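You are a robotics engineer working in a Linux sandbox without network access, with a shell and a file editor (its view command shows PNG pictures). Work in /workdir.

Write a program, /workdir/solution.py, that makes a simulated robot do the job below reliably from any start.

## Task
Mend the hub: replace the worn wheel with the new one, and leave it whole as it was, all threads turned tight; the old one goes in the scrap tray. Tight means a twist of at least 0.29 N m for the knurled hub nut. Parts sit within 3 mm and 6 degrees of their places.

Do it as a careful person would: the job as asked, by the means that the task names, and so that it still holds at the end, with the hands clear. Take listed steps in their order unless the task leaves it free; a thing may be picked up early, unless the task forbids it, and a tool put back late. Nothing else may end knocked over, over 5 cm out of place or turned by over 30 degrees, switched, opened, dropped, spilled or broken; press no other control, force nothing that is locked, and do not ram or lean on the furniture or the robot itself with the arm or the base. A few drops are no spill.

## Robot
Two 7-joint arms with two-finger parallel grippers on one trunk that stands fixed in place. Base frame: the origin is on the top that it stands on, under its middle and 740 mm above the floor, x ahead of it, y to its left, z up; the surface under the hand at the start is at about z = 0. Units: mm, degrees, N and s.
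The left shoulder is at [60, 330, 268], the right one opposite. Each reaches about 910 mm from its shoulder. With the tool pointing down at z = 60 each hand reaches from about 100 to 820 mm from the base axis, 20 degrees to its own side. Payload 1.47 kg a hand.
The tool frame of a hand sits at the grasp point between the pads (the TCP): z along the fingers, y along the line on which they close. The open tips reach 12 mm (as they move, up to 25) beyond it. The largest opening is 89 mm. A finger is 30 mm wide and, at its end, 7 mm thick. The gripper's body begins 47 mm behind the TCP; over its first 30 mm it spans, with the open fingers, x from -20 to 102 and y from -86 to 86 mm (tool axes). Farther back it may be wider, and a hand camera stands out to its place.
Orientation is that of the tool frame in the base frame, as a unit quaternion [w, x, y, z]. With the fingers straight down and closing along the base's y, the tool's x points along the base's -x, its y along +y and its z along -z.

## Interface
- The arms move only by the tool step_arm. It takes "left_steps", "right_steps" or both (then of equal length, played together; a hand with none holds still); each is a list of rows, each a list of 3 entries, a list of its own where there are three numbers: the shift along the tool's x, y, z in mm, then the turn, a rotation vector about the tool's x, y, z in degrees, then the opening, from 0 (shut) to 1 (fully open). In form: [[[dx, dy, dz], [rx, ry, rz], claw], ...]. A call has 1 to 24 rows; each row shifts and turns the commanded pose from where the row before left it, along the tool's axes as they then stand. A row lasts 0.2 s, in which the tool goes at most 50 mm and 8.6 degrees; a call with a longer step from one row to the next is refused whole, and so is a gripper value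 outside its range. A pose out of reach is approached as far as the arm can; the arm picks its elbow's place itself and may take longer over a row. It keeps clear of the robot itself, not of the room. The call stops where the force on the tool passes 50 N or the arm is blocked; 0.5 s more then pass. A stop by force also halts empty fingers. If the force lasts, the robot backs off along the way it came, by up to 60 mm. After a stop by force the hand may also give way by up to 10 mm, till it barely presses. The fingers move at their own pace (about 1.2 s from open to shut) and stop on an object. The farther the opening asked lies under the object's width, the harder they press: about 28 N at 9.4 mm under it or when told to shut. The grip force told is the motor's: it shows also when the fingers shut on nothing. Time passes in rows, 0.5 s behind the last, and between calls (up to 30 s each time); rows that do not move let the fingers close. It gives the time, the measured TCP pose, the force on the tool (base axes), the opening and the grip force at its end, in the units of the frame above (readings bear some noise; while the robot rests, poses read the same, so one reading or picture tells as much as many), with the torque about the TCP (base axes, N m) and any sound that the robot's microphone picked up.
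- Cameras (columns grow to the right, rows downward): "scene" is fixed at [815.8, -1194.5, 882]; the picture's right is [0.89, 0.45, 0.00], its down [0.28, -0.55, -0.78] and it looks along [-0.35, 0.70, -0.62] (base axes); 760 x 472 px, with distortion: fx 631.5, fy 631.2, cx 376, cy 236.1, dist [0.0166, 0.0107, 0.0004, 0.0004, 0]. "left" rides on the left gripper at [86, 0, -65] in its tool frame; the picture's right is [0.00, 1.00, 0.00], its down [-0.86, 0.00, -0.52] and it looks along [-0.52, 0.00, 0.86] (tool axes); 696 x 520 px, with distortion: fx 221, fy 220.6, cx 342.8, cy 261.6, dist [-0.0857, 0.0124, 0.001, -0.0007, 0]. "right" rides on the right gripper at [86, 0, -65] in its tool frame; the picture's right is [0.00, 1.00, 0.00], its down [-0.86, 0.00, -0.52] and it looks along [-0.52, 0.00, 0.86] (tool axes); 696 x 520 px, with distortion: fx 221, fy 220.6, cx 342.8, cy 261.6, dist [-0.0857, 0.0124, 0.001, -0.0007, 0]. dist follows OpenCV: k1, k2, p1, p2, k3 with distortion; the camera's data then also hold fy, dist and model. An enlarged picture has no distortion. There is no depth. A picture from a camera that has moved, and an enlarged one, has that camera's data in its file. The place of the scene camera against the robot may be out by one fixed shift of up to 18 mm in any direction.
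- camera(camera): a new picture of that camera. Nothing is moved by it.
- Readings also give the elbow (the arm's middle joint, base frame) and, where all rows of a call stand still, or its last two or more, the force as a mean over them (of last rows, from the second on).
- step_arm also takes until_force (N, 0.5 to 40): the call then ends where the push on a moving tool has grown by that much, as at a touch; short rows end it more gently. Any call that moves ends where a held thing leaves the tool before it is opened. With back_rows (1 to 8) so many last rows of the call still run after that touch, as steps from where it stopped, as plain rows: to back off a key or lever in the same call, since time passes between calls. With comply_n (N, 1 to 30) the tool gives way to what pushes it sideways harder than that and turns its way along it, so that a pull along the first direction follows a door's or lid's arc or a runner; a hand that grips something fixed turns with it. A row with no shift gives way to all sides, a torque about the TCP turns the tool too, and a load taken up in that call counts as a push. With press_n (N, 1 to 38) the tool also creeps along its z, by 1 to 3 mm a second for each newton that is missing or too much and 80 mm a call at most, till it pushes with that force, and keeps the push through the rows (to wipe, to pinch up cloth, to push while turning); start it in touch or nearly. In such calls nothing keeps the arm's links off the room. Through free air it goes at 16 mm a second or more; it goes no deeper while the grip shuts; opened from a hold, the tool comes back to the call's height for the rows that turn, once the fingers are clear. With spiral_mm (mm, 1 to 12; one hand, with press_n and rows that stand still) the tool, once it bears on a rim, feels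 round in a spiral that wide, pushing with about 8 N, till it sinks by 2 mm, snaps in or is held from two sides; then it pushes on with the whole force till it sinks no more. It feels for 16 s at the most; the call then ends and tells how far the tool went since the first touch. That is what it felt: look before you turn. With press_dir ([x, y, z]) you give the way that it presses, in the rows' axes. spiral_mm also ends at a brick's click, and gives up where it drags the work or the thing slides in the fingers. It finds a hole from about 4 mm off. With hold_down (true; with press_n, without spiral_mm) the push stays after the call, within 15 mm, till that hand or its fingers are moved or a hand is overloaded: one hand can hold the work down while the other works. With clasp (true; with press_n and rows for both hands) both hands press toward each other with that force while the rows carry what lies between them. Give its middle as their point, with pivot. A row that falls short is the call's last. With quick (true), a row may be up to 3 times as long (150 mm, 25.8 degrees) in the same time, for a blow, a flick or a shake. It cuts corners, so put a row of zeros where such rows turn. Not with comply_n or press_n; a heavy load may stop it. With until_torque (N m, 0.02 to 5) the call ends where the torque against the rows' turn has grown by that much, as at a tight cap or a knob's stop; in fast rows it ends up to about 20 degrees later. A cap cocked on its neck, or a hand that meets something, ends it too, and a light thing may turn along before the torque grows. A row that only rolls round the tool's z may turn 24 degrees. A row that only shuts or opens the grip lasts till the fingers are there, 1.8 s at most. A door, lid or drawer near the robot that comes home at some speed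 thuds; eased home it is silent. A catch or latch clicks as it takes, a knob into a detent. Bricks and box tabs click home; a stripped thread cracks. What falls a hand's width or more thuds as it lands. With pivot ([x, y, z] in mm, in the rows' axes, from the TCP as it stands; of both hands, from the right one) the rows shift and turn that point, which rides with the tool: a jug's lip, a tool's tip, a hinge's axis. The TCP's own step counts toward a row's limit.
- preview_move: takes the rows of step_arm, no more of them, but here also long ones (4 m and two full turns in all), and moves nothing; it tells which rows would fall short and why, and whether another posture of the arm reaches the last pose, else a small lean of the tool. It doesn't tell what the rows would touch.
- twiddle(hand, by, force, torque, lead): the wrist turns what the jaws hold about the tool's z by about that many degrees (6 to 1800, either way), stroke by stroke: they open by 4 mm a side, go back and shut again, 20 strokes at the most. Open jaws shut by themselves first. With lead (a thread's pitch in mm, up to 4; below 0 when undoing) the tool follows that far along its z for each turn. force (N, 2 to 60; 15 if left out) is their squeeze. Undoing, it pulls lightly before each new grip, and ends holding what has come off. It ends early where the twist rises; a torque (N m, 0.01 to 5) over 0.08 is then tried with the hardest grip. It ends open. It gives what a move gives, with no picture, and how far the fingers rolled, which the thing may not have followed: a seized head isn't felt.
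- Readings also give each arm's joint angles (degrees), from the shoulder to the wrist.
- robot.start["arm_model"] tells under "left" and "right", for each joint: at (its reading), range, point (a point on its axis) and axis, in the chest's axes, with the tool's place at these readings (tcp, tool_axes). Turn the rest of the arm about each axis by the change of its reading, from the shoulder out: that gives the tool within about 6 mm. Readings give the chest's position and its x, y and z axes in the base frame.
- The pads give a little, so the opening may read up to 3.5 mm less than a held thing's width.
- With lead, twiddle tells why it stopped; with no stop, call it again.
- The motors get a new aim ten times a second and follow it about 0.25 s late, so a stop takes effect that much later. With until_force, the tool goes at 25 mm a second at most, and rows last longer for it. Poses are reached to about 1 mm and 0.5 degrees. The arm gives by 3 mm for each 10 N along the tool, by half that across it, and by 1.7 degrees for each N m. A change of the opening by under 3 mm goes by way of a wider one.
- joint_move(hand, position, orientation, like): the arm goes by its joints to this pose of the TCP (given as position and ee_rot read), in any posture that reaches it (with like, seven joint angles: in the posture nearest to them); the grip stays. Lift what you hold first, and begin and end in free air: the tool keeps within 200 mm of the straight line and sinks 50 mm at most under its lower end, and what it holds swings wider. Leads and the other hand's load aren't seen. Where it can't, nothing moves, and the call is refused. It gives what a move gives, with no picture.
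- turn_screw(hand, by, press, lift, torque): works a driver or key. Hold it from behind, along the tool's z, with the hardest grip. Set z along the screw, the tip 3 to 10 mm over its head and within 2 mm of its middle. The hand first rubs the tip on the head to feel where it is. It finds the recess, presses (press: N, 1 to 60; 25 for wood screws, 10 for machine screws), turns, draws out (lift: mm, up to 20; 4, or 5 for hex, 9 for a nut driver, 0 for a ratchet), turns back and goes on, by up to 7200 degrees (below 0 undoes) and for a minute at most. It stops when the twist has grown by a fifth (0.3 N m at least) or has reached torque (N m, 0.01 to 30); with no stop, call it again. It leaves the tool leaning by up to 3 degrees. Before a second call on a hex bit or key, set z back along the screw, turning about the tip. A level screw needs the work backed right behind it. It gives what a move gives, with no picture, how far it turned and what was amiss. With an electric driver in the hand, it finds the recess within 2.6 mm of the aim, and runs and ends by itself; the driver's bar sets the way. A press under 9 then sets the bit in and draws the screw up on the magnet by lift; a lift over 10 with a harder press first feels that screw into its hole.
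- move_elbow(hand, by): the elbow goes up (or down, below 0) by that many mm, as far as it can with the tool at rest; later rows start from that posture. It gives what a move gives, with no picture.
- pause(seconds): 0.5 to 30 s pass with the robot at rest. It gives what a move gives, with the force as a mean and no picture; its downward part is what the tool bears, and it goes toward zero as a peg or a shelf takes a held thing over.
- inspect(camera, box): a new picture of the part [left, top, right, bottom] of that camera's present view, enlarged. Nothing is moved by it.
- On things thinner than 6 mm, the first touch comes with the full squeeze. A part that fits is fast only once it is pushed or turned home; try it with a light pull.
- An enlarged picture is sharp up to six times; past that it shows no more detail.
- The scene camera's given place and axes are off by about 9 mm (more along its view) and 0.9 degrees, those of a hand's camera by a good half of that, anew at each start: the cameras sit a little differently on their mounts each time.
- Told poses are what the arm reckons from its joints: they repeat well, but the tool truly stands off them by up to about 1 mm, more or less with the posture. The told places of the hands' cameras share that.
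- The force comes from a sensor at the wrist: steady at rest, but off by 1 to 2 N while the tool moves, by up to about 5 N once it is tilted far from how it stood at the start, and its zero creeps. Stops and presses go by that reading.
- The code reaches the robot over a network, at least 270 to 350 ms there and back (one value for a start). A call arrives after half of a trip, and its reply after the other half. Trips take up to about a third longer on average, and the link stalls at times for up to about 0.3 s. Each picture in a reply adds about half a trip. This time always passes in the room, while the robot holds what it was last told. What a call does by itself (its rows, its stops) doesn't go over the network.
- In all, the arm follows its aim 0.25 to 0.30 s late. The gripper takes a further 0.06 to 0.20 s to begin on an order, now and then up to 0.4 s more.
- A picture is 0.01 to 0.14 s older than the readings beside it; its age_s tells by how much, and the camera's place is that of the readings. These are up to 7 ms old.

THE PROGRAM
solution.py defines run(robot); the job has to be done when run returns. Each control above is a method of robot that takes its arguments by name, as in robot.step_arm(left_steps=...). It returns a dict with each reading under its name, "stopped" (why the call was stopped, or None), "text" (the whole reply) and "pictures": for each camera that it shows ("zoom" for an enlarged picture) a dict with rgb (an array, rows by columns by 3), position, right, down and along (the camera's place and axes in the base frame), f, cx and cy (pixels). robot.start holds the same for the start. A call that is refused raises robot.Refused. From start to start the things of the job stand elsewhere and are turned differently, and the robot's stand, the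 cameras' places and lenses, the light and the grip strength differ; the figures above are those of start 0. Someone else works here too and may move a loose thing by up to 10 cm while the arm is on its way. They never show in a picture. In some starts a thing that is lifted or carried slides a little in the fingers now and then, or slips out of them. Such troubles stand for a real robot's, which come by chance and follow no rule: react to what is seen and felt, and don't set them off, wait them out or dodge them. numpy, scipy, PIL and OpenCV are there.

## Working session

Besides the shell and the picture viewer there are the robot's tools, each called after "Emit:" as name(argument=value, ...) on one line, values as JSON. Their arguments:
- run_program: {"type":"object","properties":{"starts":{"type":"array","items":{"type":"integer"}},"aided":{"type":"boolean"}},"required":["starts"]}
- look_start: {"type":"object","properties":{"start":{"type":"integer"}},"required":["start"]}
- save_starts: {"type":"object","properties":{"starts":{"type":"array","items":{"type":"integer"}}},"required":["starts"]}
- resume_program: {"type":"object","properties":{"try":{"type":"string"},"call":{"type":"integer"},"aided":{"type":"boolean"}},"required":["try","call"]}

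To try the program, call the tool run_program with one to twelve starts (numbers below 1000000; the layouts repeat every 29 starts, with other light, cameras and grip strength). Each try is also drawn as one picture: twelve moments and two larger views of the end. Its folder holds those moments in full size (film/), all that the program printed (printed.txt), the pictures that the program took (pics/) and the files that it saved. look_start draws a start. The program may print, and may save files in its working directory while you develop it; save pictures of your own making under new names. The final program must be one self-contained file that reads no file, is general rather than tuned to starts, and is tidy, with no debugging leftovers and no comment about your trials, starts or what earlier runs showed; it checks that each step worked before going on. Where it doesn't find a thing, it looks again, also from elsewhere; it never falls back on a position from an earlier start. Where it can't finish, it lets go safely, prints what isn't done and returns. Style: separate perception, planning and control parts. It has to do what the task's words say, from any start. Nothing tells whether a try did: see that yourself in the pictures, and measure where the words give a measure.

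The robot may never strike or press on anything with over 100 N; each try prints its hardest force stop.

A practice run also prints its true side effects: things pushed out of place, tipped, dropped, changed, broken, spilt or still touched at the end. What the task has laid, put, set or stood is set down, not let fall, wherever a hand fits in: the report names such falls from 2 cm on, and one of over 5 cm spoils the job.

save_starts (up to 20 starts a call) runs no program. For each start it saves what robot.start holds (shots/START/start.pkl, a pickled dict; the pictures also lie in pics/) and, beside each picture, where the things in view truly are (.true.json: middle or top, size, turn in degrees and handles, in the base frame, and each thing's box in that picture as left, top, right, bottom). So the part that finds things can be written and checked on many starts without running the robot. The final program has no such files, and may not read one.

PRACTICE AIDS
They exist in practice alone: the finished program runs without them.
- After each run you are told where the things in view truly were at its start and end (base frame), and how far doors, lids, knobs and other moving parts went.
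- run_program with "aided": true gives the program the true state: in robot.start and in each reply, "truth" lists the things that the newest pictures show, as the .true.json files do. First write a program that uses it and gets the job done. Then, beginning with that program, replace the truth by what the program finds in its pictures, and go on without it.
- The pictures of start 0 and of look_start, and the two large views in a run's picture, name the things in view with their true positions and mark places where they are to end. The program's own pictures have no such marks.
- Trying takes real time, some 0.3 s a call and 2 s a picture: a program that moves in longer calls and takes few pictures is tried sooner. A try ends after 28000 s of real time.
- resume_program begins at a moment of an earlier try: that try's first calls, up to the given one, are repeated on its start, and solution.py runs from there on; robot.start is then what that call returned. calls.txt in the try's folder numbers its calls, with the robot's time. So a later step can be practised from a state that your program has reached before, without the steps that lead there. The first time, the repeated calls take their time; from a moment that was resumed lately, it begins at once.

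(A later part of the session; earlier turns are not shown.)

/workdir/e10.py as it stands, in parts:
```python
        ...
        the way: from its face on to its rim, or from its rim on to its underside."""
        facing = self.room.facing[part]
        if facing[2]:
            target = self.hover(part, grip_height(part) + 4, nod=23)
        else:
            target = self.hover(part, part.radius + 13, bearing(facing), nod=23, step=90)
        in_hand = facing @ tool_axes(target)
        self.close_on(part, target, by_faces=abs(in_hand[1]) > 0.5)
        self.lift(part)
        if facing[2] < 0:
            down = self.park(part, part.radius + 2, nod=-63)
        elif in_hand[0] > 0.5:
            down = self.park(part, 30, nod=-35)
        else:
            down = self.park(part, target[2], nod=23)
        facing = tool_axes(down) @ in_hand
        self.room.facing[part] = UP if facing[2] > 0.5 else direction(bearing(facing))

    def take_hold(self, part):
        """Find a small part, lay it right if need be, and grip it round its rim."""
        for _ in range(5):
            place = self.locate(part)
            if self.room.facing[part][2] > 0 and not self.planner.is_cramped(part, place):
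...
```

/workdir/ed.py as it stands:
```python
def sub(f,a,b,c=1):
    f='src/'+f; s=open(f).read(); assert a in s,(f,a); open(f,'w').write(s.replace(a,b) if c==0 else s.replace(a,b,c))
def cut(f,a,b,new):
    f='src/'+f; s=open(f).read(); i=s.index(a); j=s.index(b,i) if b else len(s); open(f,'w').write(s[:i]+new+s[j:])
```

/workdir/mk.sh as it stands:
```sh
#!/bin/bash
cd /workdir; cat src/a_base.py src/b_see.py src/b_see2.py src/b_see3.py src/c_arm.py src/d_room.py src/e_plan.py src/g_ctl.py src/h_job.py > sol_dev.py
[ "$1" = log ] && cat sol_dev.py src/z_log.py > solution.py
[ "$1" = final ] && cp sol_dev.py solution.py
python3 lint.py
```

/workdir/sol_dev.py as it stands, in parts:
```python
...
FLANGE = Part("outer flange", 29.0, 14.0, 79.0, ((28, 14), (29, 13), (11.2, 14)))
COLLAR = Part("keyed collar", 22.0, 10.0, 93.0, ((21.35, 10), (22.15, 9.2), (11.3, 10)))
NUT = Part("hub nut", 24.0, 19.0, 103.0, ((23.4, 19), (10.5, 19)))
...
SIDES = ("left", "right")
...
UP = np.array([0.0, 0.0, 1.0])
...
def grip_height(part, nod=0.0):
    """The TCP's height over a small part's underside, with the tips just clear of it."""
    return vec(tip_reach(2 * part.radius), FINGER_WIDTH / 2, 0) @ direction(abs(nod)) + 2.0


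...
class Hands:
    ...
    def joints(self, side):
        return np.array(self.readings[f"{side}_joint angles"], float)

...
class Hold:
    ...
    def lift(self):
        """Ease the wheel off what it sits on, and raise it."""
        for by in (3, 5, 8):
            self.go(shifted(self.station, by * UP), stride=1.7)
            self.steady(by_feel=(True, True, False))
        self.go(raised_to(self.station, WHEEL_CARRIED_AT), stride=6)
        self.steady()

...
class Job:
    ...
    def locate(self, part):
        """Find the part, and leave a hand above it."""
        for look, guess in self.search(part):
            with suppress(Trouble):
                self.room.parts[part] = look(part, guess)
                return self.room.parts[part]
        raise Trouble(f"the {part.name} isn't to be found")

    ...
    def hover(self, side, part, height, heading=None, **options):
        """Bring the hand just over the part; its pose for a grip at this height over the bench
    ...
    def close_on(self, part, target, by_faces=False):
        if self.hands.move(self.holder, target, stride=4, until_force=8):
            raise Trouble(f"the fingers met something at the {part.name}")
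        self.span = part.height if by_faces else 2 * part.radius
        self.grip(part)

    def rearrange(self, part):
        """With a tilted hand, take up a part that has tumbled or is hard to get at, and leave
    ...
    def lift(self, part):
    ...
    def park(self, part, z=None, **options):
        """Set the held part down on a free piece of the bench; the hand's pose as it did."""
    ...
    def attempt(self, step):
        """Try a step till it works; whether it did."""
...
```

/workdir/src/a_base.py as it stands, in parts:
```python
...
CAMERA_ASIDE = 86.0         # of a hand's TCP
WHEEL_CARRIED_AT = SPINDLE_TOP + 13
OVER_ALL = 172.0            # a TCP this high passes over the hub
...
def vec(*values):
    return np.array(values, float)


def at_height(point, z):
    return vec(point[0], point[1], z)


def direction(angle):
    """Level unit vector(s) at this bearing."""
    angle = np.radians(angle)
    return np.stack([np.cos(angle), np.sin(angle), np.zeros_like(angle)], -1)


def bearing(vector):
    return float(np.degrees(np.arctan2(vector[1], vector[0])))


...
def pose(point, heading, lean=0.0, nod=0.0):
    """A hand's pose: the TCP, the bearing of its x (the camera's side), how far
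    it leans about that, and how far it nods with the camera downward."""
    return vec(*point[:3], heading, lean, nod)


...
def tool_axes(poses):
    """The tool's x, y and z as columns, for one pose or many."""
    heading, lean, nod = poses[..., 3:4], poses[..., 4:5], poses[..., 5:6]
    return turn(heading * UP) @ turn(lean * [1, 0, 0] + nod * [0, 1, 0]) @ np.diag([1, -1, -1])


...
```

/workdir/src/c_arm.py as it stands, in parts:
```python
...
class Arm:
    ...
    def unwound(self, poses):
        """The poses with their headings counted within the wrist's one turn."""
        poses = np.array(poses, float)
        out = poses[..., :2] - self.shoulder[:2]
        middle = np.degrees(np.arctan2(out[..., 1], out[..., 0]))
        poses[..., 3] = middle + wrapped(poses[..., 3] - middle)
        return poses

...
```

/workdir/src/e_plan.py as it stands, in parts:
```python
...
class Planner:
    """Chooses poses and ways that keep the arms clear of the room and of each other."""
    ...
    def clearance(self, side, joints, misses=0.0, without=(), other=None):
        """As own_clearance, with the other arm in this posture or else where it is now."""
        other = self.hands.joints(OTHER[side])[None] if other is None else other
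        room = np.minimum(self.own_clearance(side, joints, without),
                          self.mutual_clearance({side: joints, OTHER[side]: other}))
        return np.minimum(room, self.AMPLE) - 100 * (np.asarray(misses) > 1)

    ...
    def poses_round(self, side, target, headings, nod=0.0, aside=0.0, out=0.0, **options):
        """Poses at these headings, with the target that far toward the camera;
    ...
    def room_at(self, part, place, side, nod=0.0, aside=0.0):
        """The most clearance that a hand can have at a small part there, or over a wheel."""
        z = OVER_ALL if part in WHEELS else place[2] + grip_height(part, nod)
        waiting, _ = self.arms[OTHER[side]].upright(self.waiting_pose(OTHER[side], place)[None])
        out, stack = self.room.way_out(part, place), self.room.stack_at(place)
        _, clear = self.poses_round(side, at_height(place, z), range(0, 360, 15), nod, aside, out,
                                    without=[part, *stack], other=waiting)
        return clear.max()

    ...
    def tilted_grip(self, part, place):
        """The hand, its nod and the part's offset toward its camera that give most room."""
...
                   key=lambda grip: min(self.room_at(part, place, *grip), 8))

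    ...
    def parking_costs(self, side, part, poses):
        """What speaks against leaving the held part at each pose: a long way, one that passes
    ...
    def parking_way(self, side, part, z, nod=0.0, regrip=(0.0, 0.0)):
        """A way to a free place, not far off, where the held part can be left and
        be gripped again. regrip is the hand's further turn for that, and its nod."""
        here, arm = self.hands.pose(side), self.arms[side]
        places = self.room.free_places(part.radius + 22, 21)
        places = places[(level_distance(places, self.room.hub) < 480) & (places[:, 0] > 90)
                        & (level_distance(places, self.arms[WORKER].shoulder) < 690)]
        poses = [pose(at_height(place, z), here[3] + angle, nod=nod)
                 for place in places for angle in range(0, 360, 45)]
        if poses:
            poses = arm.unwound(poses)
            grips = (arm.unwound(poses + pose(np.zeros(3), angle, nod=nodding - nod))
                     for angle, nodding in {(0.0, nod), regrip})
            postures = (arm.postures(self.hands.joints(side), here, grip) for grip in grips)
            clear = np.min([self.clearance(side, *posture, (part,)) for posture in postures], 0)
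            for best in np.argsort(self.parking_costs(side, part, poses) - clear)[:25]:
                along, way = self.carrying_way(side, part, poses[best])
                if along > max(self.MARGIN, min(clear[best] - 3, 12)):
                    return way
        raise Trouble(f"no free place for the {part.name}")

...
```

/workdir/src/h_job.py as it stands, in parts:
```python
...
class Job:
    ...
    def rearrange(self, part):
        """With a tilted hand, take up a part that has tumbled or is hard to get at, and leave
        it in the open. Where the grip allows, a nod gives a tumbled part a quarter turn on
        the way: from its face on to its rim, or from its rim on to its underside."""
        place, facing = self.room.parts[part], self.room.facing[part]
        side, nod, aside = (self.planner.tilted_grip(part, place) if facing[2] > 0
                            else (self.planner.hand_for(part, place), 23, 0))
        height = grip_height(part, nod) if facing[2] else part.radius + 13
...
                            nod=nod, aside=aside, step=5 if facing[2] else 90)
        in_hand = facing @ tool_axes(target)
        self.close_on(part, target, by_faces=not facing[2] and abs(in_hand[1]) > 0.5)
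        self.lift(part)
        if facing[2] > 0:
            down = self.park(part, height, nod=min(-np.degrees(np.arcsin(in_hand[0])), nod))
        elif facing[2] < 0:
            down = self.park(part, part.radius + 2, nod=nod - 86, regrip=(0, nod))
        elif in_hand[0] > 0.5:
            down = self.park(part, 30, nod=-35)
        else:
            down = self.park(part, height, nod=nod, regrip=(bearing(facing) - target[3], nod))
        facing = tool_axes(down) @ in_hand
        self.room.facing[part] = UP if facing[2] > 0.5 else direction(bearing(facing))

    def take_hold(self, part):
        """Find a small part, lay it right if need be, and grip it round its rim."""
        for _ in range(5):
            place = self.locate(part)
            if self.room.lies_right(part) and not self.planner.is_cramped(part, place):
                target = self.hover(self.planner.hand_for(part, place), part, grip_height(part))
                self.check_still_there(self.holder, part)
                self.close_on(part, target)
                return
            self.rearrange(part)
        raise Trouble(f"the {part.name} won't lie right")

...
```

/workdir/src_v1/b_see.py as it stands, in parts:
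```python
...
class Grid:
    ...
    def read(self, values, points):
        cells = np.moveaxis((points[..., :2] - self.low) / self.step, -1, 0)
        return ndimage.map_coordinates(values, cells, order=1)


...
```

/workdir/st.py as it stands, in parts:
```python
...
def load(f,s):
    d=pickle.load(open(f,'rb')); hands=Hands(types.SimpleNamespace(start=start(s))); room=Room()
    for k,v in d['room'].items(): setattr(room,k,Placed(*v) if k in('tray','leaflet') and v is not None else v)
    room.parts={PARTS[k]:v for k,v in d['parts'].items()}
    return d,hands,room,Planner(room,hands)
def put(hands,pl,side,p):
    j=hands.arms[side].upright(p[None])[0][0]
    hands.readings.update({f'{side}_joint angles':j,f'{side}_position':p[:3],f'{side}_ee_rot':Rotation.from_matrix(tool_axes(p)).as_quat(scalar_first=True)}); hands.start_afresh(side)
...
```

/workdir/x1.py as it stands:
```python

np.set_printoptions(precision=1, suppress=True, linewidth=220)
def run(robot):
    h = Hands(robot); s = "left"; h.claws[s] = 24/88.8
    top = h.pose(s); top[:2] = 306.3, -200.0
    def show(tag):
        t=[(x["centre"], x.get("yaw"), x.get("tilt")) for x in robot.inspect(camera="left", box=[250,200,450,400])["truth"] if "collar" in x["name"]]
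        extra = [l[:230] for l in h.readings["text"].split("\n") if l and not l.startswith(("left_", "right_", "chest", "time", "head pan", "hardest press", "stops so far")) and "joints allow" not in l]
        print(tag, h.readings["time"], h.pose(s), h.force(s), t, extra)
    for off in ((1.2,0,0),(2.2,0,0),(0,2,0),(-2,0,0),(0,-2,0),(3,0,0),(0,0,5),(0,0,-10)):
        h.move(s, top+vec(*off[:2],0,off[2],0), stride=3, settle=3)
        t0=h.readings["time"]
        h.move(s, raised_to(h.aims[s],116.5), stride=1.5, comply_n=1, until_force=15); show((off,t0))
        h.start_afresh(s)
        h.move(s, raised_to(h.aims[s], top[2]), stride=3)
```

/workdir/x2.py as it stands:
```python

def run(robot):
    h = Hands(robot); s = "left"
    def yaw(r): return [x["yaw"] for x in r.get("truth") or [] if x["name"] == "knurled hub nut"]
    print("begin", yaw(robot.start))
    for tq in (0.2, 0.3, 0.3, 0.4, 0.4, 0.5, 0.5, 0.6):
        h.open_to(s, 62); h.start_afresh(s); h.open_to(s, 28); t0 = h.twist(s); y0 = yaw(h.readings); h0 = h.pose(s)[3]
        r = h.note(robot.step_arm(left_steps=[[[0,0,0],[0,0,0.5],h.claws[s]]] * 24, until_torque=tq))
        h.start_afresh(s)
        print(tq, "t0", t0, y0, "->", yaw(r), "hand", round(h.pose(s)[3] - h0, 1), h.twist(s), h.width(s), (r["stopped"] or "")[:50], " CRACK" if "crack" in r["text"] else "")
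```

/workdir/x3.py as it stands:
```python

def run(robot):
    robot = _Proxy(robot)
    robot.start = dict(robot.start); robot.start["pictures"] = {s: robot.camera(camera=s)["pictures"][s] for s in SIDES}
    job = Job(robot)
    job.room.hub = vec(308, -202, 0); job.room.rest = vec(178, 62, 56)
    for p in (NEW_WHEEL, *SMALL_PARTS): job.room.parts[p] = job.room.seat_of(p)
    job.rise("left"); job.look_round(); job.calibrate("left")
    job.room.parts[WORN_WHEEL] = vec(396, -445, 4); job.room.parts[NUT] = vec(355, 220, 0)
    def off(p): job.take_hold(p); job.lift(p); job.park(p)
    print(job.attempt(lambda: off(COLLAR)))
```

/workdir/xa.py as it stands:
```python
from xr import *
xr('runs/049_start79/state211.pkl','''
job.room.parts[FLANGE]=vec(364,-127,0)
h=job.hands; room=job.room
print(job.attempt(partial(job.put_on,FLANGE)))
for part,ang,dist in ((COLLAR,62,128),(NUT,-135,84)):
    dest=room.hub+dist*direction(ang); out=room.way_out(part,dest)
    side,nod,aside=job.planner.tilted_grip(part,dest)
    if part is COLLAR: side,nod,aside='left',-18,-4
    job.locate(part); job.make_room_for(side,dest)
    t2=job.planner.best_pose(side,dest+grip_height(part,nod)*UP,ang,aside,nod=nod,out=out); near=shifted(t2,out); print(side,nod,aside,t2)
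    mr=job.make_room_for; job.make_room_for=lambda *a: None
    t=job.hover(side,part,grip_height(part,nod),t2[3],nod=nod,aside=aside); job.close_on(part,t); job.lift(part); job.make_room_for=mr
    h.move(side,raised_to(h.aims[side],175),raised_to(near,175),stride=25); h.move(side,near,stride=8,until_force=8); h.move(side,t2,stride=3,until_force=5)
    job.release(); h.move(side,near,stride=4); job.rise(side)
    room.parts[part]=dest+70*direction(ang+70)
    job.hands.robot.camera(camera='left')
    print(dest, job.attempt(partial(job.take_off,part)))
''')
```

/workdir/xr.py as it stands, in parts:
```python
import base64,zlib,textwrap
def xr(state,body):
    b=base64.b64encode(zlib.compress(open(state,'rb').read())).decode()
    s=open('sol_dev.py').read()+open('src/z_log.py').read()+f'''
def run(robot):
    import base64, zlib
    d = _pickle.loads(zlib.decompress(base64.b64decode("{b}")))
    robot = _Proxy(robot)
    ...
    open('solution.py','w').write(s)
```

```bash
cd /workdir && cut -c1-190 runs/053_start79/log.txt | sed -n '10,200p' | grep -v fit_rings | head -80
```

```text
     truth outer flange [372, -116, 36, 138, 0]
9 459.8 step l[376.9 -109.7 53.1] h52.8 F[0.3 -0.5 -2.6] T0.0 w57.8 
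     truth outer flange [373, -115, 134, 138, 0]
10 462.1 step l[376.9 -109.3 150.6] h52.8 F[0.3 -0.3 -2.8] T0.02 w57.8 
     truth outer flange [179, -94, 24, 90, 0]
11 465.7 step l[186.2 -93.3 41.1] h7.8 F[0.5 -0.7 -2.7] T0.01 w57.8 
     truth outer flange [179, -94, 12, 90, 0]
12 467.2 step l[186.3 -92.9 29.3] h7.8 F[0.3 -0.3 -2.9] T0.01 w57.8 {'until_force': 10} 
     truth outer flange [179, -94, 7, 90, 0]
13 469.5 step l[186.2 -93.2 24.4] h7.8 F[0.4 -0.2 -2.6] T0.01 w57.8 {'until_force': 4.0} stopped in row 6 (left hand): the force on the tool changed by as much as was asked; the c
14 471.0 step l[186.2 -93.3 24.5] h7.8 F[0.4 -0.3 -0.9] T0.0 w71.9 
15 473.0 step l[185.9 -92.8 172.1] h7.8 F[0.4 -0.5 -0.7] T0.01 w71.9 
16 474.5 step l[186.3 -93.1 172. ] h7.8 F[0.5 -0.5 -0.3] T0.0 w88.8 
  -> locate outer flange [178.3 -95.3   0. ]
18 476.9 step l[178.3 -95.4 172. ] h7.8 F[0.4 -0.9 -0.3] T0.02 w88.8 
19 479.2 step l[178.5 -95.2 45.1] h7.8 F[0.3 -0.3 -0.1] T0.01 w75.9 
21 482.0 step l[178.6 -96.1 23.1] h7.8 F[0.5 -0.3 -0.3] T0.01 w75.9 {'until_force': 8} 
     truth outer flange [179, -96, 7, 90, 0]
22 483.7 step l[178.6 -95.9 23.1] h7.8 F[0.5 -0.1 -0.1] T0.03 w57.1 
     truth outer flange [179, -93, 7, 84, 0]
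23 486.6 step l[178.3 -95.5 145.7] h7.8 F[0.4 -0.7 -0.2] T0.0 w38.0 stopped in row 9 (left hand): the held thing left the tool; the commanded pose is now the 
  !! put_on outer flange stopped in row 9 (left hand): the held thing left the tool; the commanded pose is now the measured one
== let_go 
24 488.1 step l[178.2 -95.7 145.4] h7.8 F[0.5 -0.6 -0.1] T0.01 w50.2 
25 489.2 step l[177.7 -95.8 171.8] h7.8 F[0.4 -0.7 -0.2] T0.0 w50.2 
26 491.2 step l[178. -95.8 171.7] h7.8 F[0.4 -0.6 -0.3] T0.0 w88.8 
== put_on outer flange
27 493.3 join l[177.9 -95.9 172.3] h-34.6 F[0.3 -0.6 -0.4] T0.02 w88.8 
  -> locate outer flange [178.7 -93.    0. ]
29 496.0 join l[178.7 -93. 172.1] h0.3 F[0.4 -0.3 -0.3] T0.0 w88.8 
30 498.4 step l[178.6 -92.9 44.7] h0.3 F[0.7 -0.3 -0.1] T0.02 w75.9 
32 501.1 step l[178.8 -92.6 22.6] h0.3 F[0.3 -0.4 -0.3] T0.01 w75.9 {'until_force': 8} 
33 502.8 step l[178.7 -92.6 22.7] h0.3 F[0.4 -0.5 -0.1] T0.03 w57.8 
     truth outer flange [179, -93, 134, 84, 0]
34 505.5 step l[178.5 -92.9 149.3] h0.3 F[0.7 -0.4 -2.9] T0.01 w57.8 
     truth outer flange [307, -203, 133, 16, 0]
35 508.9 step l[307.1 -202.1 149.3] h-64.7 F[0.6 -0.4 -2.9] T0.01 w57.1 
     truth outer flange [307, -201, 123, 16, 0]
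37 511.6 step l[307.5 -201. 139.1] h-64.7 F[0.7 -0.4 -2.8] T0.01 w57.1 
38 513.0 step l[307.5 -201. 139.1] h-64.7 F[0.4 -0.3 -2.8] T0.01 w57.1 
     truth outer flange [307, -202, 87, 16, 0]
39 518.7 step l[307.2 -200.9 103.4] h-64.9 F[0.6 -0.5 -2.6] T0.02 w57.1 {'comply_n': 1, 'until_force': 12} 
40 520.0 step l[307.6 -201.2 102.4] h-64.9 F[0.6 0.1 -0.7] T0.03 w57.1 {'comply_n': 1, 'until_force': 12} 
41 521.5 step l[307.4 -201.3 101.3] h-64.9 F[0.7 -0.5 -0.2] T0.01 w71.6 
42 523.0 step l[307.1 -200.8 172.1] h-64.8 F[0.3 -0.4 -0.6] T0.01 w71.6 
43 524.5 step l[307.1 -201.1 171.9] h-64.8 F[0.5 -0.4 -0.2] T0.0 w88.8 
44 526.4 join l[307.2 -201.9 172.3] h-24.8 F[0.5 -0.6 0. ] T-0.01 w88.8 
  -> locate outer flange [ 307.1 -202.3   79. ]
46 529.9 join l[164.5 11.1 172. ] h-31.6 F[0.7 -0.5 -0.2] T0.01 w88.8 
  -> locate keyed collar [164.8  10.9   0. ]
48 533.7 join l[167.6 13. 172.2] h36.9 F[0.7 -0.1 -0.2] T0.05 w88.8 
49 536.0 step l[167.9 13.5 46.7] h36.9 F[0.7 -0.3 -0.1] T0.03 w61.7 
50 537.9 step l[168.6 13.5 28.5] h36.9 F[0.9 -0.4 -0.2] T0.04 w61.7 {'until_force': 8} 
51 539.6 step l[168.5 13.7 28.5] h37.0 F[0.8 -0.3 0. ] T0.04 w43.6 
     truth keyed collar [166, 10, 5, -38, 0]
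52 542.6 step l[168.2 13.4 150.4] h37.0 F[0.5 -0.1 -0.3] T0.02 w23.8 stopped in row 9 (left hand): the held thing left the tool; the commanded pose is now the 
```

```bash
cd /workdir && python3 - <<'E'
from ed import *
sub('e_plan.py','''        return max(product(SIDES, (23, 12, 0, -18), (-8, -4)),
''','''        tilts = [*product((23, 12, 0), (-8, -4)), (-18, 0)]
        return max(((side, *tilt) for side in SIDES for tilt in tilts),
''')
s=open('xa.py').read()
s=s.replace("'left',-18,-4","'left',-18,0").replace("    t=job.hover(side,part,grip_height(part,nod),t2[3],nod=nod,aside=aside); job.close_on(part,t); job.lift(part); job.make_room_for=mr",
"""    def up():
        if job.failures: job.locate(part)
        t=job.hover(side,part,grip_height(part,nod),t2[3],nod=nod,aside=aside); job.close_on(part,t); job.lift(part)
    job.attempt(up); job.make_room_for=mr""")
open('xa.py','w').write(s)
E
./mk.sh; python3 xa.py; (python3 t_mc2.py "[7,21]" | tail)
```

```text
7 outer flange [387.3 257.8   0. ] left 0 -4 c -99.0 turn 100 [0. 0. 0.] hub 416 rest 285 leaf [198.4 278.2]
7 outer flange [384.  283.4   0. ] left 12 -4 c -1.6 turn -120 [0. 0. 0.] hub 439 rest 298 leaf [212.9 299.5]
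[17.7  0.7  0.3]
```

Emit:
resume_program(try="049_start79", call=211, aided=true)

```text
start 79: the program crashed; ended at 548 s after 53 calls; force stops 0; side effects: none; picture: runs/054_start79/film.png
truly, at the start (base frame, mm): new wheel middle [93.0, -143.0, 63.0], turned -21.0 degrees; outer flange middle [308.0, -202.0, 86.0], turned -45.0 degrees; keyed collar middle [308.0, -202.0, 98.0], turned -45.0 degrees; knurled hub nut middle [308.0, -202.0, 113.0], turned -45.0 degrees; worn wheel middle [308.0, -202.0, 73.0], turned -45.0 degrees; scrap top [413.0, -400.0, 4.0], turned -29.0 degrees; leaflet middle [478.0, 15.0, 133.0], turned -35.0 degrees; scrap tray middle [413.0, -400.0, 13.0], turned -29.0 degrees; wheel rest middle [93.0, -143.0, 33.0], turned -21.0 degrees
truly, at the end (base frame, mm): new wheel middle [307.0, -202.0, 73.0], turned -45.0 degrees; outer flange middle [308.0, -201.0, 86.0], turned 16.0 degrees; keyed collar middle [171.0, 3.0, 5.0], turned -34.0 degrees; knurled hub nut middle [249.0, -32.0, 10.0], turned -4.0 degrees; worn wheel middle [414.0, -386.0, 11.0], turned -44.0 degrees; scrap top [415.0, -401.0, 4.0], turned -29.0 degrees; leaflet middle [478.0, 15.0, 133.0], turned -35.0 degrees; wheel rest middle [91.0, -143.0, 33.0], turned -20.0 degrees; scrap tray middle [415.0, -401.0, 13.0], turned -29.0 degrees
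True
left -18 0 [367.2 -88.9  28.9  62.    0.  -18. ]
Trouble: stopped in row 9 (left hand): the held thing left the tool; the commanded pose is now the measured one.
Traceback (most recent call last):
  File "solution.py", line 2072, in run
    h.move(side,raised_to(h.aims[side],175),raised_to(near,175),stride=25); h.move(side,near,stride=8,until_force=8); h.move(side,t2,stride=3,until_force=5)
    ~~~~~~^^^^^^^^^^^^^^^^^^^^^^^^^^^^^^^^^^^^^^^^^^^^^^^^^^^^^^^^^^^^^^^^
  File "solution.py", line 1187, in move
    return self.play({side: path + path[-1:] * settle}, **options)
           ~~~~~~~~~^^^^^^^^^^^^^^^^^^^^^^^^^^^^^^^^^^^^^^^^^^^^^^
  File "solution.py", line 1180, in play
    raise Trouble(reply["stopped"])
<run_path>.Trouble: stopped in row 7 (left hand): the held thing left the tool; the commanded pose is now the measured one
```

```bash
cd /workdir && cut -c1-190 runs/054_start79/log.txt | grep -v fit_rings | tail -26
```

```text
32 506.2 step l[307.3 -200.3 169.6] h-65.3 F[0.2 -0.6 -0.2] T0.0 w71.9 
33 507.7 step l[307.2 -200.3 169.7] h-65.2 F[0.4 -0.6 -0.3] T0.0 w88.8 
34 509.1 step l[307.6 -201.3 171.9] h-64.8 F[0.7 -0.3 -0.3] T0.0 w88.8 
  -> locate outer flange [ 306.9 -201.5   79. ]
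36 512.8 join l[164.5 11.3 172.2] h-71.6 F[0.6 -0.3 -0.5] T0.01 w88.8 
  -> locate keyed collar [165.1  11.1   0. ]
38 517.3 join l[165.5 11.2 172.2] h41.9 F[0.3 -0.4 -0.4] T0.03 w88.8 
39 519.6 step l[165.1 11. 47.1] h42.0 F[0.3 -0.4 -0.2] T0.03 w62.0 
40 521.5 step l[165.1 11. 28.9] h42.0 F[0.7 -0.4 -0.3] T0.05 w62.0 {'until_force': 8} 
41 523.2 step l[164.9 11. 29.1] h42.1 F[0.7 -0.4 0.1] T0.04 w43.9 
     truth keyed collar [170, 6, 5, -44, 0]
42 526.1 step l[163.5 10.5 147.8] h42.0 F[0.8 -0.4 -0.3] T0.04 w24.1 stopped in row 9 (left hand): the held thing left the tool; the commanded pose is now the 
== let_go 
43 527.6 step l[163.5 10.5 147.8] h42.0 F[0.8 -0.3 -0.2] T0.04 w36.0 
44 528.7 step l[163.4 10.5 172.9] h42.0 F[0.6 -0.5 -0.1] T0.03 w36.0 
45 530.6 step l[163.3 10.5 172.5] h42.1 F[0.7 -0.4 -0.2] T0.04 w88.4 
46 533.7 join l[165. 11.1 172.2] h-31.8 F[0.7 -0.2 -0.1] T0.03 w88.4 
  -> locate keyed collar [168.8   5.7   0. ]
48 537.3 join l[168.8 5.5 172.1] h37.1 F[0.7 -0.2 -0.1] T0.03 w88.4 
49 539.6 step l[169.5 6.3 46.9] h37.0 F[0.5 -0.2 0.1] T0.04 w61.7 
50 541.5 step l[169. 5.9 28.6] h37.0 F[0.8 -0.4 -0.1] T0.04 w61.7 {'until_force': 8} 
51 543.2 step l[168.9 5.9 28.8] h37.0 F[0.6 -0.2 0.2] T0.04 w43.2 
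     truth keyed collar [169, 6, 129, -44, 0]
52 545.9 step l[168.4 5.9 152.6] h37.1 F[0.7 -0.4 -1.5] T0.04 w43.2 
     truth keyed collar [171, 3, 5, -34, 0]
53 548.1 step l[263.4 -37.8 174.6] h48.5 F[1.6 0.7 -0.2] T0.04 w23.8 stopped in row 7 (left hand): the held thing left the tool; the commanded pose is now the  heard: thud
```

```bash
cd /workdir && ls runs/049_start78/*.pkl | tr '\n' ' '; grep -B2 -m1 "== put_on" runs/049_start78/log.txt | cut -c1-100; grep -A1 -m1 "== put_on" runs/049_start78/log.txt | cut -c1-100
```

```text
runs/049_start78/state107.pkl runs/049_start78/state157.pkl runs/049_start78/state205.pkl runs/049_start78/state224.pkl runs/049_start78/state245.pkl runs/049_start78/state259.pkl runs/049_start78/state279.pkl runs/049_start78/state32.pkl runs/049_start78/state80.pkl runs/049_start78/state93.pkl   -> fit_rings  [ 307.1 -200.9   65.4] 1.00
  -> locate new wheel [ 307.1 -201.    66. ]
== put_on outer flange
== put_on outer flange
206 434.3 join r[-211.2 -720. 420.1] h-125.0 F[-1. -0.1 0.4] T-0.01 w88.8 
```

```bash
cd /workdir && cat > xb.py <<'E'
from xr import *
xr('runs/049_start78/state205.pkl','''
h=job.hands; room=job.room
for part in (COLLAR,NUT):
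  for nod,aside in ((-18,0),(23,-8),(0,-8),(-18,0)):
    def up():
        job.locate(part)
        t=job.hover('left',part,grip_height(part,nod),nod=nod,aside=aside); job.close_on(part,t); job.lift(part)
        job.park(part,grip_height(part,nod),nod=nod)
    print(part.name,nod,aside,job.attempt(up))
''')
E
python3 xb.py
```

```text
(no output)
```

Emit:
resume_program(try="049_start78", call=205, aided=true)

```text
start 78: the program ran to its end; ended at 645 s after 106 calls; force stops 0; side effects: none; picture: runs/055_start78/film.png
truly, at the start (base frame, mm): new wheel middle [131.0, -76.0, 63.0], turned -58.0 degrees; outer flange middle [308.0, -202.0, 86.0], turned -45.0 degrees; keyed collar middle [308.0, -202.0, 98.0], turned -45.0 degrees; knurled hub nut middle [308.0, -202.0, 113.0], turned -45.0 degrees; worn wheel middle [308.0, -202.0, 73.0], turned -45.0 degrees; scrap top [520.0, -474.0, 4.0], turned -75.0 degrees; leaflet middle [445.0, 35.0, 133.0], turned -27.0 degrees; scrap tray middle [520.0, -474.0, 13.0], turned -75.0 degrees; wheel rest middle [131.0, -76.0, 33.0], turned -58.0 degrees
truly, at the end (base frame, mm): new wheel middle [307.0, -201.0, 73.0], turned -67.0 degrees; outer flange middle [269.0, -326.0, 7.0], turned -91.0 degrees; keyed collar middle [228.0, -31.0, 5.0], turned 130.0 degrees; knurled hub nut middle [501.0, -199.0, 10.0], turned -9.0 degrees; worn wheel middle [509.0, -471.0, 11.0], turned -46.0 degrees; scrap top [520.0, -475.0, 4.0], turned -75.0 degrees; leaflet middle [445.0, 35.0, 133.0], turned -27.0 degrees; scrap tray middle [520.0, -475.0, 13.0], turned -75.0 degrees; duct tape middle [877.0, -269.0, 24.0], turned -45.0 degrees; wheel rest middle [131.0, -76.0, 33.0], turned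 -58.0 degrees
keyed collar -18 0 True
keyed collar 23 -8 True
keyed collar 0 -8 True
keyed collar -18 0 True
hub nut -18 0 True
hub nut 23 -8 True
hub nut 0 -8 True
hub nut -18 0 True
```

```bash
cd /workdir && for f in $(grep -l "== rearrange" runs/*/log.txt); do d=$(dirname $f); echo $d $(grep -c "== rearrange" $f) $(grep "== rearrange" $f | sort -u | cut -c14-) "|" $(head -c 150 $d/printed.txt | tr '\n' ' '); done; for f in x1.py x2.py x3.py; do echo "-- $f"; tail -n +12 $f | cut -c1-200; done
```

```text
runs/039_start48 2 hub nut | Traceback (most recent call last): File "<frozen runpy>", line 203, in _run_module_as_main File "<frozen runpy>", line 88, in _run_code File "/o
runs/040_start48 3 keyed collar outer flange | Trouble: stopped in row 12 (left hand): the held thing left the tool; the commanded pose is now the measured one. Trouble: the outer flange isn't to b
runs/041_start48 13 hub nut keyed collar outer flange | Trouble: stopped in row 9 (left hand): the held thing left the tool; the commanded pose is now the measured one. Trouble: no free place for the hub nu
runs/042_start48 1 keyed collar | True
runs/049_start79 5 outer flange | Trouble: the outer flange isn't seen where it should be. Trouble: no room for the left hand there. Trouble: no room for the left hand there. Trouble:
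runs/050_start79 1 outer flange | True
runs/051_start79 1 keyed collar | Trouble: something lies where the keyed collar was to go. Trouble: the keyed collar isn't to be found. Trouble: the keyed collar isn't to be found. Tr
runs/052_start79 1 hub nut | [ 249.1 -143.9 0. ] True Traceback (most recent call last): File "<frozen runpy>", line 203, in _run_module_as_main File "<frozen runpy>", line
runs/053_start79 1 outer flange | Trouble: stopped in row 9 (left hand): the held thing left the tool; the commanded pose is now the measured one. True left -18 -4 [369.1 -85.4 28.9
runs/054_start79 1 outer flange | True left -18 0 [367.2 -88.9 28.9 62. 0. -18. ] Trouble: stopped in row 9 (left hand): the held thing left the tool; the commanded pose is now t
-- x1.py
        t0=h.readings["time"]
        h.move(s, raised_to(h.aims[s],116.5), stride=1.5, comply_n=1, until_force=15); show((off,t0))
        h.start_afresh(s)
        h.move(s, raised_to(h.aims[s], top[2]), stride=3)
-- x2.py
-- x3.py
```

```bash
cd /workdir && awk '/^def run/{n++} n==3' runs/041_start48/solution.py | cut -c1-220 | tail -n +10; cat runs/041_start48/printed.txt | cut -c1-150; head -3 runs/041_start48/calls.txt | cut -c1-150; head -3 runs/041_start48/log.txt | cut -c1-150
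```

```text
    print("nut", job.attempt(lambda: off(NUT)))
    for p in (COLLAR, FLANGE):
        job.attempt(lambda: off(p))
        def flip():
            job.locate(p)
            if job.room.facing[p][2]: job.room.facing[p] = -UP; job.rearrange(p)
        job.attempt(flip)
        print(p.name, job.attempt(lambda: off(p)))
Trouble: stopped in row 9 (left hand): the held thing left the tool; the commanded pose is now the measured one.
Trouble: no free place for the hub nut.
nut True
Trouble: stopped in row 7 (left hand): the held thing left the tool; the commanded pose is now the measured one.
Trouble: the keyed collar isn't to be found.
Trouble: the keyed collar isn't to be found.
Trouble: the keyed collar isn't seen where it should be.
Trouble: the keyed collar isn't seen where it should be.
Trouble: the keyed collar isn't in the fingers.
keyed collar True
Trouble: stopped in row 9 (left hand): the held thing left the tool; the commanded pose is now the measured one.
Trouble: stopped in row 8 (left hand): the held thing left the tool; the commanded pose is now the measured one.
outer flange True
1 1.8 s step_arm
2 3.3 s step_arm
3 4.8 s joint_move
     truth knurled hub nut [202, -100, 10, -94, 180]
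3 785.8 step l[311.9 -73.5 172.4] h105.2 F[1.1 -0.6 -0.4] T-0.08 w88.7  heard: thud
4 791.9 join l[270.2 -20.6 430.1] h-170.0 F[0.2 -0.1 0.3] T0.0 w88.7 
```

```bash
cd /workdir && cat > xb.py <<'E'
from xr import *
import sys
xr(sys.argv[1],'''
h=job.hands; room=job.room
def flip():
    job.locate(NUT); room.facing[NUT]=-UP; job.rearrange(NUT); job.locate(NUT); job.rearrange(NUT)
print(job.attempt(flip))
print(job.attempt(partial(job.take_off,NUT)))
def stand():
    job.locate(FLANGE); room.facing[FLANGE]=-UP; job.rearrange(FLANGE); room.facing[FLANGE]=UP
print(job.attempt(stand))
print(job.attempt(partial(job.put_on,FLANGE)))
''')
E
python3 xb.py runs/049_start78/state205.pkl
```

```text
(no output)
```

Emit:
resume_program(try="049_start78", call=205, aided=true)

```text
start 78: the program ran to its end; ended at 765 s after 164 calls; force stops 0; side effects: none; picture: runs/056_start78/film.png
truly, at the start (base frame, mm): new wheel middle [131.0, -76.0, 63.0], turned -58.0 degrees; outer flange middle [308.0, -202.0, 86.0], turned -45.0 degrees; keyed collar middle [308.0, -202.0, 98.0], turned -45.0 degrees; knurled hub nut middle [308.0, -202.0, 113.0], turned -45.0 degrees; worn wheel middle [308.0, -202.0, 73.0], turned -45.0 degrees; scrap top [520.0, -474.0, 4.0], turned -75.0 degrees; leaflet middle [445.0, 35.0, 133.0], turned -27.0 degrees; scrap tray middle [520.0, -474.0, 13.0], turned -75.0 degrees; wheel rest middle [131.0, -76.0, 33.0], turned -58.0 degrees
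truly, at the end (base frame, mm): new wheel middle [307.0, -201.0, 73.0], turned -67.0 degrees; outer flange middle [308.0, -202.0, 86.0], turned -53.0 degrees; keyed collar middle [250.0, -53.0, 5.0], turned -6.0 degrees; knurled hub nut middle [417.0, -135.0, 10.0], turned -114.0 degrees; worn wheel middle [509.0, -471.0, 11.0], turned -46.0 degrees; scrap top [520.0, -475.0, 4.0], turned -75.0 degrees; wheel rest middle [131.0, -76.0, 33.0], turned -58.0 degrees; leaflet middle [445.0, 35.0, 133.0], turned -27.0 degrees; scrap tray middle [520.0, -475.0, 13.0], turned -75.0 degrees
Trouble: no free place for the hub nut.
Trouble: no free place for the hub nut.
Trouble: stopped in row 9 (left hand): the held thing left the tool; the commanded pose is now the measured one.
Trouble: no free place for the hub nut.
Trouble: stopped in row 8 (left hand): the held thing left the tool; the commanded pose is now the measured one.
True
True
Trouble: no room for the left hand there.
Trouble: no room for the left hand there.
Trouble: no room for the left hand there.
Trouble: no room for the left hand there.
Trouble: no room for the left hand there.
Trouble: no room for the left hand there.
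Trouble: no room for the left hand there.
Trouble: no room for the left hand there.
False
True
```

```bash
cd /workdir && grep -E "^==|truth|!!|locate" runs/056_start78/log.txt | cut -c1-130 | head -90
```

```text
  -> locate hub nut [ 437.6 -157.1    0. ]
== rearrange hub nut
     truth knurled hub nut [437, -157, 133, 131, 0]
  !! rearrange hub nut no free place for the hub nut
== let_go 
     truth knurled hub nut [509, -198, 25, 129, 23]
     truth knurled hub nut [509, -198, 15, 129, 22]
     truth knurled hub nut [508, -198, 14, 130, 19]
     truth knurled hub nut [510, -197, 10, 134, 0]
  -> locate hub nut [ 510.5 -197.5    0. ]
== rearrange hub nut
     truth knurled hub nut [510, -197, 129, 133, 3]
  !! rearrange hub nut no free place for the hub nut
== let_go 
     truth knurled hub nut [445, -174, 22, 44, 20]
     truth knurled hub nut [445, -175, 14, 44, 20]
     truth knurled hub nut [448, -172, 10, 43, 0]
  -> locate hub nut [ 448.7 -172.5    0. ]
== rearrange hub nut
     truth knurled hub nut [462, -226, 10, -17, 180]
  !! rearrange hub nut stopped in row 9 (left hand): the held thing left the tool; the commanded pose is now the measured one
== let_go 
  -> locate hub nut [ 462.1 -225.9    0. ]
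== rearrange hub nut
     truth knurled hub nut [462, -226, 133, -17, 180]
  !! rearrange hub nut no free place for the hub nut
== let_go 
     truth knurled hub nut [424, -135, 26, -63, 157]
     truth knurled hub nut [425, -134, 14, -59, 169]
     truth knurled hub nut [426, -134, 10, -58, 180]
  -> locate hub nut [ 426.1 -134.     0. ]
== rearrange hub nut
     truth knurled hub nut [428, -127, 10, -61, 180]
  !! rearrange hub nut stopped in row 8 (left hand): the held thing left the tool; the commanded pose is now the measured one
== let_go 
  -> locate hub nut [ 428.3 -127.2    0. ]
== rearrange hub nut
     truth knurled hub nut [429, -127, 132, -62, 180]
     truth knurled hub nut [162, 68, 43, -108, 94]
     truth knurled hub nut [162, 67, 32, -108, 94]
     truth knurled hub nut [162, 67, 24, -108, 94]
     truth knurled hub nut [160, 66, 24, -112, 90]
  -> locate hub nut [161.5  65.3   0. ]
== rearrange hub nut
     truth knurled hub nut [161, 66, 138, -113, 90]
     truth knurled hub nut [101, 115, 42, -68, 90]
     truth knurled hub nut [101, 115, 30, -68, 90]
     truth knurled hub nut [101, 116, 24, -68, 90]
== take_off hub nut
  -> locate hub nut [101.6 116.7   0. ]
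== rearrange hub nut
     truth knurled hub nut [100, 118, 138, -68, 90]
     truth knurled hub nut [489, -181, 146, -154, 32]
     truth knurled hub nut [490, -182, 42, -154, 32]
     truth knurled hub nut [489, -182, 29, -154, 32]
     truth knurled hub nut [489, -181, 22, -154, 32]
     truth knurled hub nut [484, -179, 10, -158, 0]
  -> locate hub nut [ 483.6 -179.3    0. ]
     truth knurled hub nut [483, -178, 135, -158, 0]
     truth knurled hub nut [417, -135, 27, -114, 0]
     truth knurled hub nut [417, -135, 16, -114, 0]
     truth knurled hub nut [417, -135, 10, -114, 0]
  -> locate outer flange [ 269.1 -325.7    0. ]
== rearrange outer flange
  !! rearrange outer flange no room for the left hand there
== let_go 
  -> locate outer flange [ 268.8 -325.5    0. ]
== rearrange outer flange
  !! rearrange outer flange no room for the left hand there
== let_go 
  -> locate outer flange [ 269.  -325.9    0. ]
== rearrange outer flange
  !! rearrange outer flange no room for the left hand there
== let_go 
  -> locate outer flange [ 269.2 -326.     0. ]
== rearrange outer flange
  !! rearrange outer flange no room for the left hand there
== let_go 
  -> locate outer flange [ 269.3 -325.9    0. ]
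== rearrange outer flange
  !! rearrange outer flange no room for the left hand there
== let_go 
  -> locate outer flange [ 269.7 -325.9    0. ]
== rearrange outer flange
  !! rearrange outer flange no room for the left hand there
== let_go 
  -> locate outer flange [ 269.5 -325.5    0. ]
== rearrange outer flange
  !! rearrange outer flange no room for the left hand there
== let_go 
```

```bash
cd /workdir && python3 - <<'E'
from ed import *
sub('e_plan.py','''        _, clear = self.poses_round(side, at_height(place, z), range(0, 360, 15), nod, aside, out,
''','''        facing = self.room.facing[part]
        headings = bearing(facing) + np.arange(0, 360, 15 if facing[2] else 90)
        _, clear = self.poses_round(side, at_height(place, z), headings, nod, aside, out,
''')
sub('e_plan.py','''        tilts = [*product((23, 12, 0), (-8, -4)), (-18, 0)]
''','''        asides = (-8, -4) if self.room.facing[part][2] > 0 else (0, -8)
        tilts = [*product((FULL_NOD, 12, 0), asides), (-18, 0)]
''')
sub('a_base.py','WHEEL_CARRIED_AT =','FULL_NOD = 23.0             # with which its camera just clears the bench\nWHEEL_CARRIED_AT =')
cut('h_job.py','        place, facing = self.room.parts[part], self.room.facing[part]','    def take_hold(self',
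'''        facing = self.room.facing[part]
        side, nod, aside = self.planner.tilted_grip(part, self.room.parts[part])
        height = grip_height(part, nod) if facing[2] else part.radius + 13
        target = self.hover(side, part, height, bearing(facing) if facing[:2].any() else None,
                            nod=nod, aside=aside, step=5 if facing[2] else 90)
        in_hand, may_turn = facing @ tool_axes(target), nod == FULL_NOD and not aside
        self.close_on(part, target, by_faces=not facing[2] and abs(in_hand[1]) > 0.5)
        self.lift(part)
        if facing[2] > 0:
            down = self.park(part, height, nod=min(-np.degrees(np.arcsin(in_hand[0])), nod))
        elif may_turn and facing[2] < 0:
            down = self.park(part, part.radius + 2, nod=nod - 86, regrip=(0, FULL_NOD))
        elif may_turn and in_hand[0] > 0.5:
            down = self.park(part, 30, nod=-35)
        else:
            down = self.park(part, height, nod=nod, regrip=(bearing(facing) - target[3], FULL_NOD))
        facing = tool_axes(down) @ in_hand
        upward = round(facing[2])
        self.room.facing[part] = upward * UP if upward else direction(bearing(facing))

''')
E
./mk.sh; grep -B3 -m1 "no free place" runs/056_start78/log.txt | cut -c1-120; ls runs/056_start78/*.pkl | sort -V | head -3; cat > t_pk.py <<'E'
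from st import *
import time
d,hands,room,pl=load('runs/056_start78/state4.pkl',20)
put(hands,pl,'right',pl.WAITING['right'])
for p,h in (((437,-157),-60),((437,-157),-30),((510,-197),-60),((462,-226),-20),((437,-157),120)):
  put(hands,pl,'left',hands.arms['left'].unwound(pose(vec(*p,152),h,nod=23)))
  cw=Planner.carrying_way; seen=[]
  def g(s,side,part,t):
    r=cw(s,side,part,t); seen.append((t,r[0])); return r
  Planner.carrying_way=g; t=time.time()
  try: print(pl.parking_way('left',NUT,26,nod=-63,regrip=(0,23))[-1],len(seen),time.time()-t)
  except Trouble as e:
    print(e,time.time()-t, pl.clearance('left',hands.joints('left')[None],0,(NUT,)))
    for t,c in seen[::4]: print('  ',t,round(c,1))
  Planner.carrying_way=cw
E
python3 t_pk.py
```

```text
8 444.3 step l[437.1 -157.5 28.9] h3.0 F[-0.5 -0.1 0. ] T0.0 w47.2 
     truth knurled hub nut [437, -157, 133, 131, 0]
9 447.0 step l[437.2 -157.4 152. ] h3.0 F[-0.6 0.3 -2.1] T0.03 w47.2 
  !! rearrange hub nut no free place for the hub nut
runs/056_start78/state4.pkl
runs/056_start78/state9.pkl
runs/056_start78/state17.pkl
no free place for the hub nut 2.619157552719116 [-6.7]
   [ 501. -199.   26.   30.    0.  -63.] -13.5
   [123.  74.  26. -15.   0. -63.] -78.2
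   [ 123. -199.   26.   30.    0.  -63.] -79.7
   [ 144.   95.   26. -105.    0.  -63.] -260.5
   [144.  53.  26. -15.   0. -63.] -23.5
   [102.  74.  26. -15.   0. -63.] -16.8
   [ 123.   53.   26. -105.    0.  -63.] -222.7
no free place for the hub nut 2.4127936363220215 [-6.8]
   [ 501. -199.   26. -210.    0.  -63.] -12741.8
   [ 165. -220.   26.   60.    0.  -63.] -393.9
   [ 123. -178.   26.   60.    0.  -63.] -568.8
   [ 165. -178.   26.   60.    0.  -63.] -521.4
   [ 522. -178.   26. -165.    0.  -63.] -4257.0
   [ 165. -199.   26.   60.    0.  -63.] -457.6
   [ 186. -304.   26.   60.    0.  -63.] -13094.2
no free place for the hub nut 2.8732106685638428 [15.7]
   [ 501. -199.   26.   30.    0.  -63.] -106.4
   [ 522. -178.   26.   30.    0.  -63.] -106.7
   [ 102. -199.   26.   30.    0.  -63.] -95.8
   [165. 179.  26.  30.   0. -63.] -106.7
   [ 186.  221.   26. -105.    0.  -63.] -106.8
   [ 144.   74.   26. -105.    0.  -63.] -183.5
   [ 165.   95.   26. -105.    0.  -63.] -120.0
no free place for the hub nut 2.5118072032928467 [-235.1]
   [ 501. -199.   26.  -20.    0.  -63.] -101.9
   [ 165. -241.   26. -245.    0.  -63.] -1353.4
   [ 144. -262.   26. -200.    0.  -63.] -388.8
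   [ 186. -262.   26. -200.    0.  -63.] -206.3
   [ 123. -220.   26.   70.    0.  -63.] -406.5
   [ 123. -199.   26.   70.    0.  -63.] -171.3
   [ 165. -178.   26.   70.    0.  -63.] -274.1
no free place for the hub nut 2.479118824005127 [9.7]
   [ 102. -178.   26.   30.    0.  -63.] -74.7
   [ 501. -199.   26.   30.    0.  -63.] -13.5
   [ 123. -199.   26.   30.    0.  -63.] -76.2
   [ 144. -178.   26.  -15.    0.  -63.] -22.0
   [ 186. -157.   26.   30.    0.  -63.] -79.8
   [ 165. -241.   26.  -15.    0.  -63.] -55.5
   [ 144. -178.   26.  -60.    0.  -63.] -26.0
```

```bash
cd /workdir && python3 - <<'E'
from ed import *
sub('e_plan.py','''            grips = (arm.unwound(poses + pose(np.zeros(3), angle, nod=nodding - nod))
                     for angle, nodding in {(0.0, nod), regrip})
            postures = (arm.postures(self.hands.joints(side), here, grip) for grip in grips)
            clear = np.min([self.clearance(side, *posture, (part,)) for posture in postures], 0)
            for best in np.argsort(self.parking_costs(side, part, poses) - clear)[:25]:
''','''            grips = (arm.unwound(poses + pose(rise * UP, angle, nod=nodding - nod))
                     for rise, angle, nodding in {(0, 0, nod), (here[2] - z, 0, nod), (0, *regrip)})
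            postures = (arm.postures(self.hands.joints(side), here, grip) for grip in grips)
            clear = np.min([self.clearance(side, *posture, (part,)) for posture in postures], 0)
            costs = self.parking_costs(side, part, poses) - clear + 1000 * (clear < self.MARGIN)
            for best in np.argsort(costs)[:40]:
''')
E
./mk.sh; sed -i 's/for p,h in .*:/for p,h in (((437,-157),3),((510,-197),30),((462,-226),40),((437,-157),120),((462,-226),-140),((300,0),-40),((300,0),60)):/' t_pk.py; python3 t_pk.py
```

```text
no free place for the hub nut 4.482849359512329 [25.]
   [144.  74.  26.  48.   0. -63.] -7.3
   [ 165. -178.   26.  -42.    0.  -63.] -27.5
   [102. 137.  26.   3.   0. -63.] -7.5
   [207. 263.  26.  48.   0. -63.] -12.4
   [123. 179.  26.   3.   0. -63.] -11.4
   [165.  95.  26.  93.   0. -63.] -23.0
   [207. 242.  26.  48.   0. -63.] -14.1
   [165. 116.  26.  48.   0. -63.] -12.1
   [249. 263.  26.  48.   0. -63.] -29.3
   [ 165. -220.   26.  -42.    0.  -63.] -12.8
no free place for the hub nut 4.788573503494263 [-6.3]
   [ 501. -199.   26.   30.    0.  -63.] -13.5
   [144.  74.  26. -15.   0. -63.] -91.5
   [123.  53.  26. -15.   0. -63.] -91.4
   [186. 242.  26.  30.   0. -63.] -89.0
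   [102.  74.  26.  75.   0. -63.] -86.5
   [ 102. -178.   26.   30.    0.  -63.] -88.9
   [ 102. -199.   26.   30.    0.  -63.] -74.7
   [144. 158.  26.  30.   0. -63.] -88.2
   [144. 179.  26.  30.   0. -63.] -89.4
   [207. 221.  26.  30.   0. -63.] -88.4
no free place for the hub nut 4.673746585845947 [20.4]
   [ 186. -157.   26.   -5.    0.  -63.] -25.6
   [ 186. -157.   26.  -50.    0.  -63.] -33.4
   [207. 263.  26.  40.   0. -63.] -15.7
   [102.  95.  26.  85.   0. -63.] -14.7
   [102.  74.  26.  -5.   0. -63.] -31.2
   [144.  74.  26.  85.   0. -63.] -26.0
   [102. 116.  26.  85.   0. -63.] -0.9
   [165. 116.  26.  85.   0. -63.] -21.3
   [123.  74.  26.  85.   0. -63.] -26.0
   [186. 158.  26.  40.   0. -63.] -25.9
no free place for the hub nut 4.280614137649536 [9.7]
   [ 186. -157.   26.  -15.    0.  -63.] -26.0
   [144.  74.  26. -15.   0. -63.] -8.2
   [ 144. -199.   26.  -15.    0.  -63.] -32.6
   [ 165. -199.   26.  -60.    0.  -63.] -26.0
   [144.  95.  26.  75.   0. -63.] -18.0
   [144.  53.  26. -15.   0. -63.] -24.1
   [ 102. -220.   26.  -15.    0.  -63.] -48.2
   [144.  53.  26.  75.   0. -63.] -27.8
   [186. 242.  26.  30.   0. -63.] -8.0
   [165.  95.  26.  75.   0. -63.] -18.3
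no free place for the hub nut 4.676922559738159 [6.5]
   [ 144.  179.   26. -140.    0.  -63.] -37.0
   [ 102.   95.   26. -230.    0.  -63.] 4.7
   [ 102.   74.   26. -230.    0.  -63.] -11.1
   [ 123.   74.   26. -230.    0.  -63.] -15.1
   [ 102.  179.   26. -140.    0.  -63.] -17.9
   [ 102. -178.   26. -140.    0.  -63.] -25.6
   [ 186. -157.   26. -185.    0.  -63.] -47.4
   [ 102.   95.   26. -140.    0.  -63.] -34.5
   [ 186. -157.   26. -140.    0.  -63.] -22.3
   [ 123. -178.   26. -185.    0.  -63.] -42.4
[102. 158.  26.   5.   0. -63.] 1 0.23900246620178223
no free place for the hub nut 3.390558958053589 [-29.]
   [144.  53.  26. -30.   0. -63.] -19.6
   [144.  95.  26. 105.   0. -63.] -20.1
   [102.  53.  26. -30.   0. -63.] -18.4
   [165.  95.  26. 105.   0. -63.] -23.0
   [102.  53.  26.  60.   0. -63.] -22.0
   [ 144. -178.   26.   15.    0.  -63.] -41.8
   [102.  74.  26.  60.   0. -63.] -22.7
   [ 165. -199.   26.  -30.    0.  -63.] -22.0
   [ 144. -178.   26.  -30.    0.  -63.] -25.5
   [ 102. -199.   26.   15.    0.  -63.] -27.1
```

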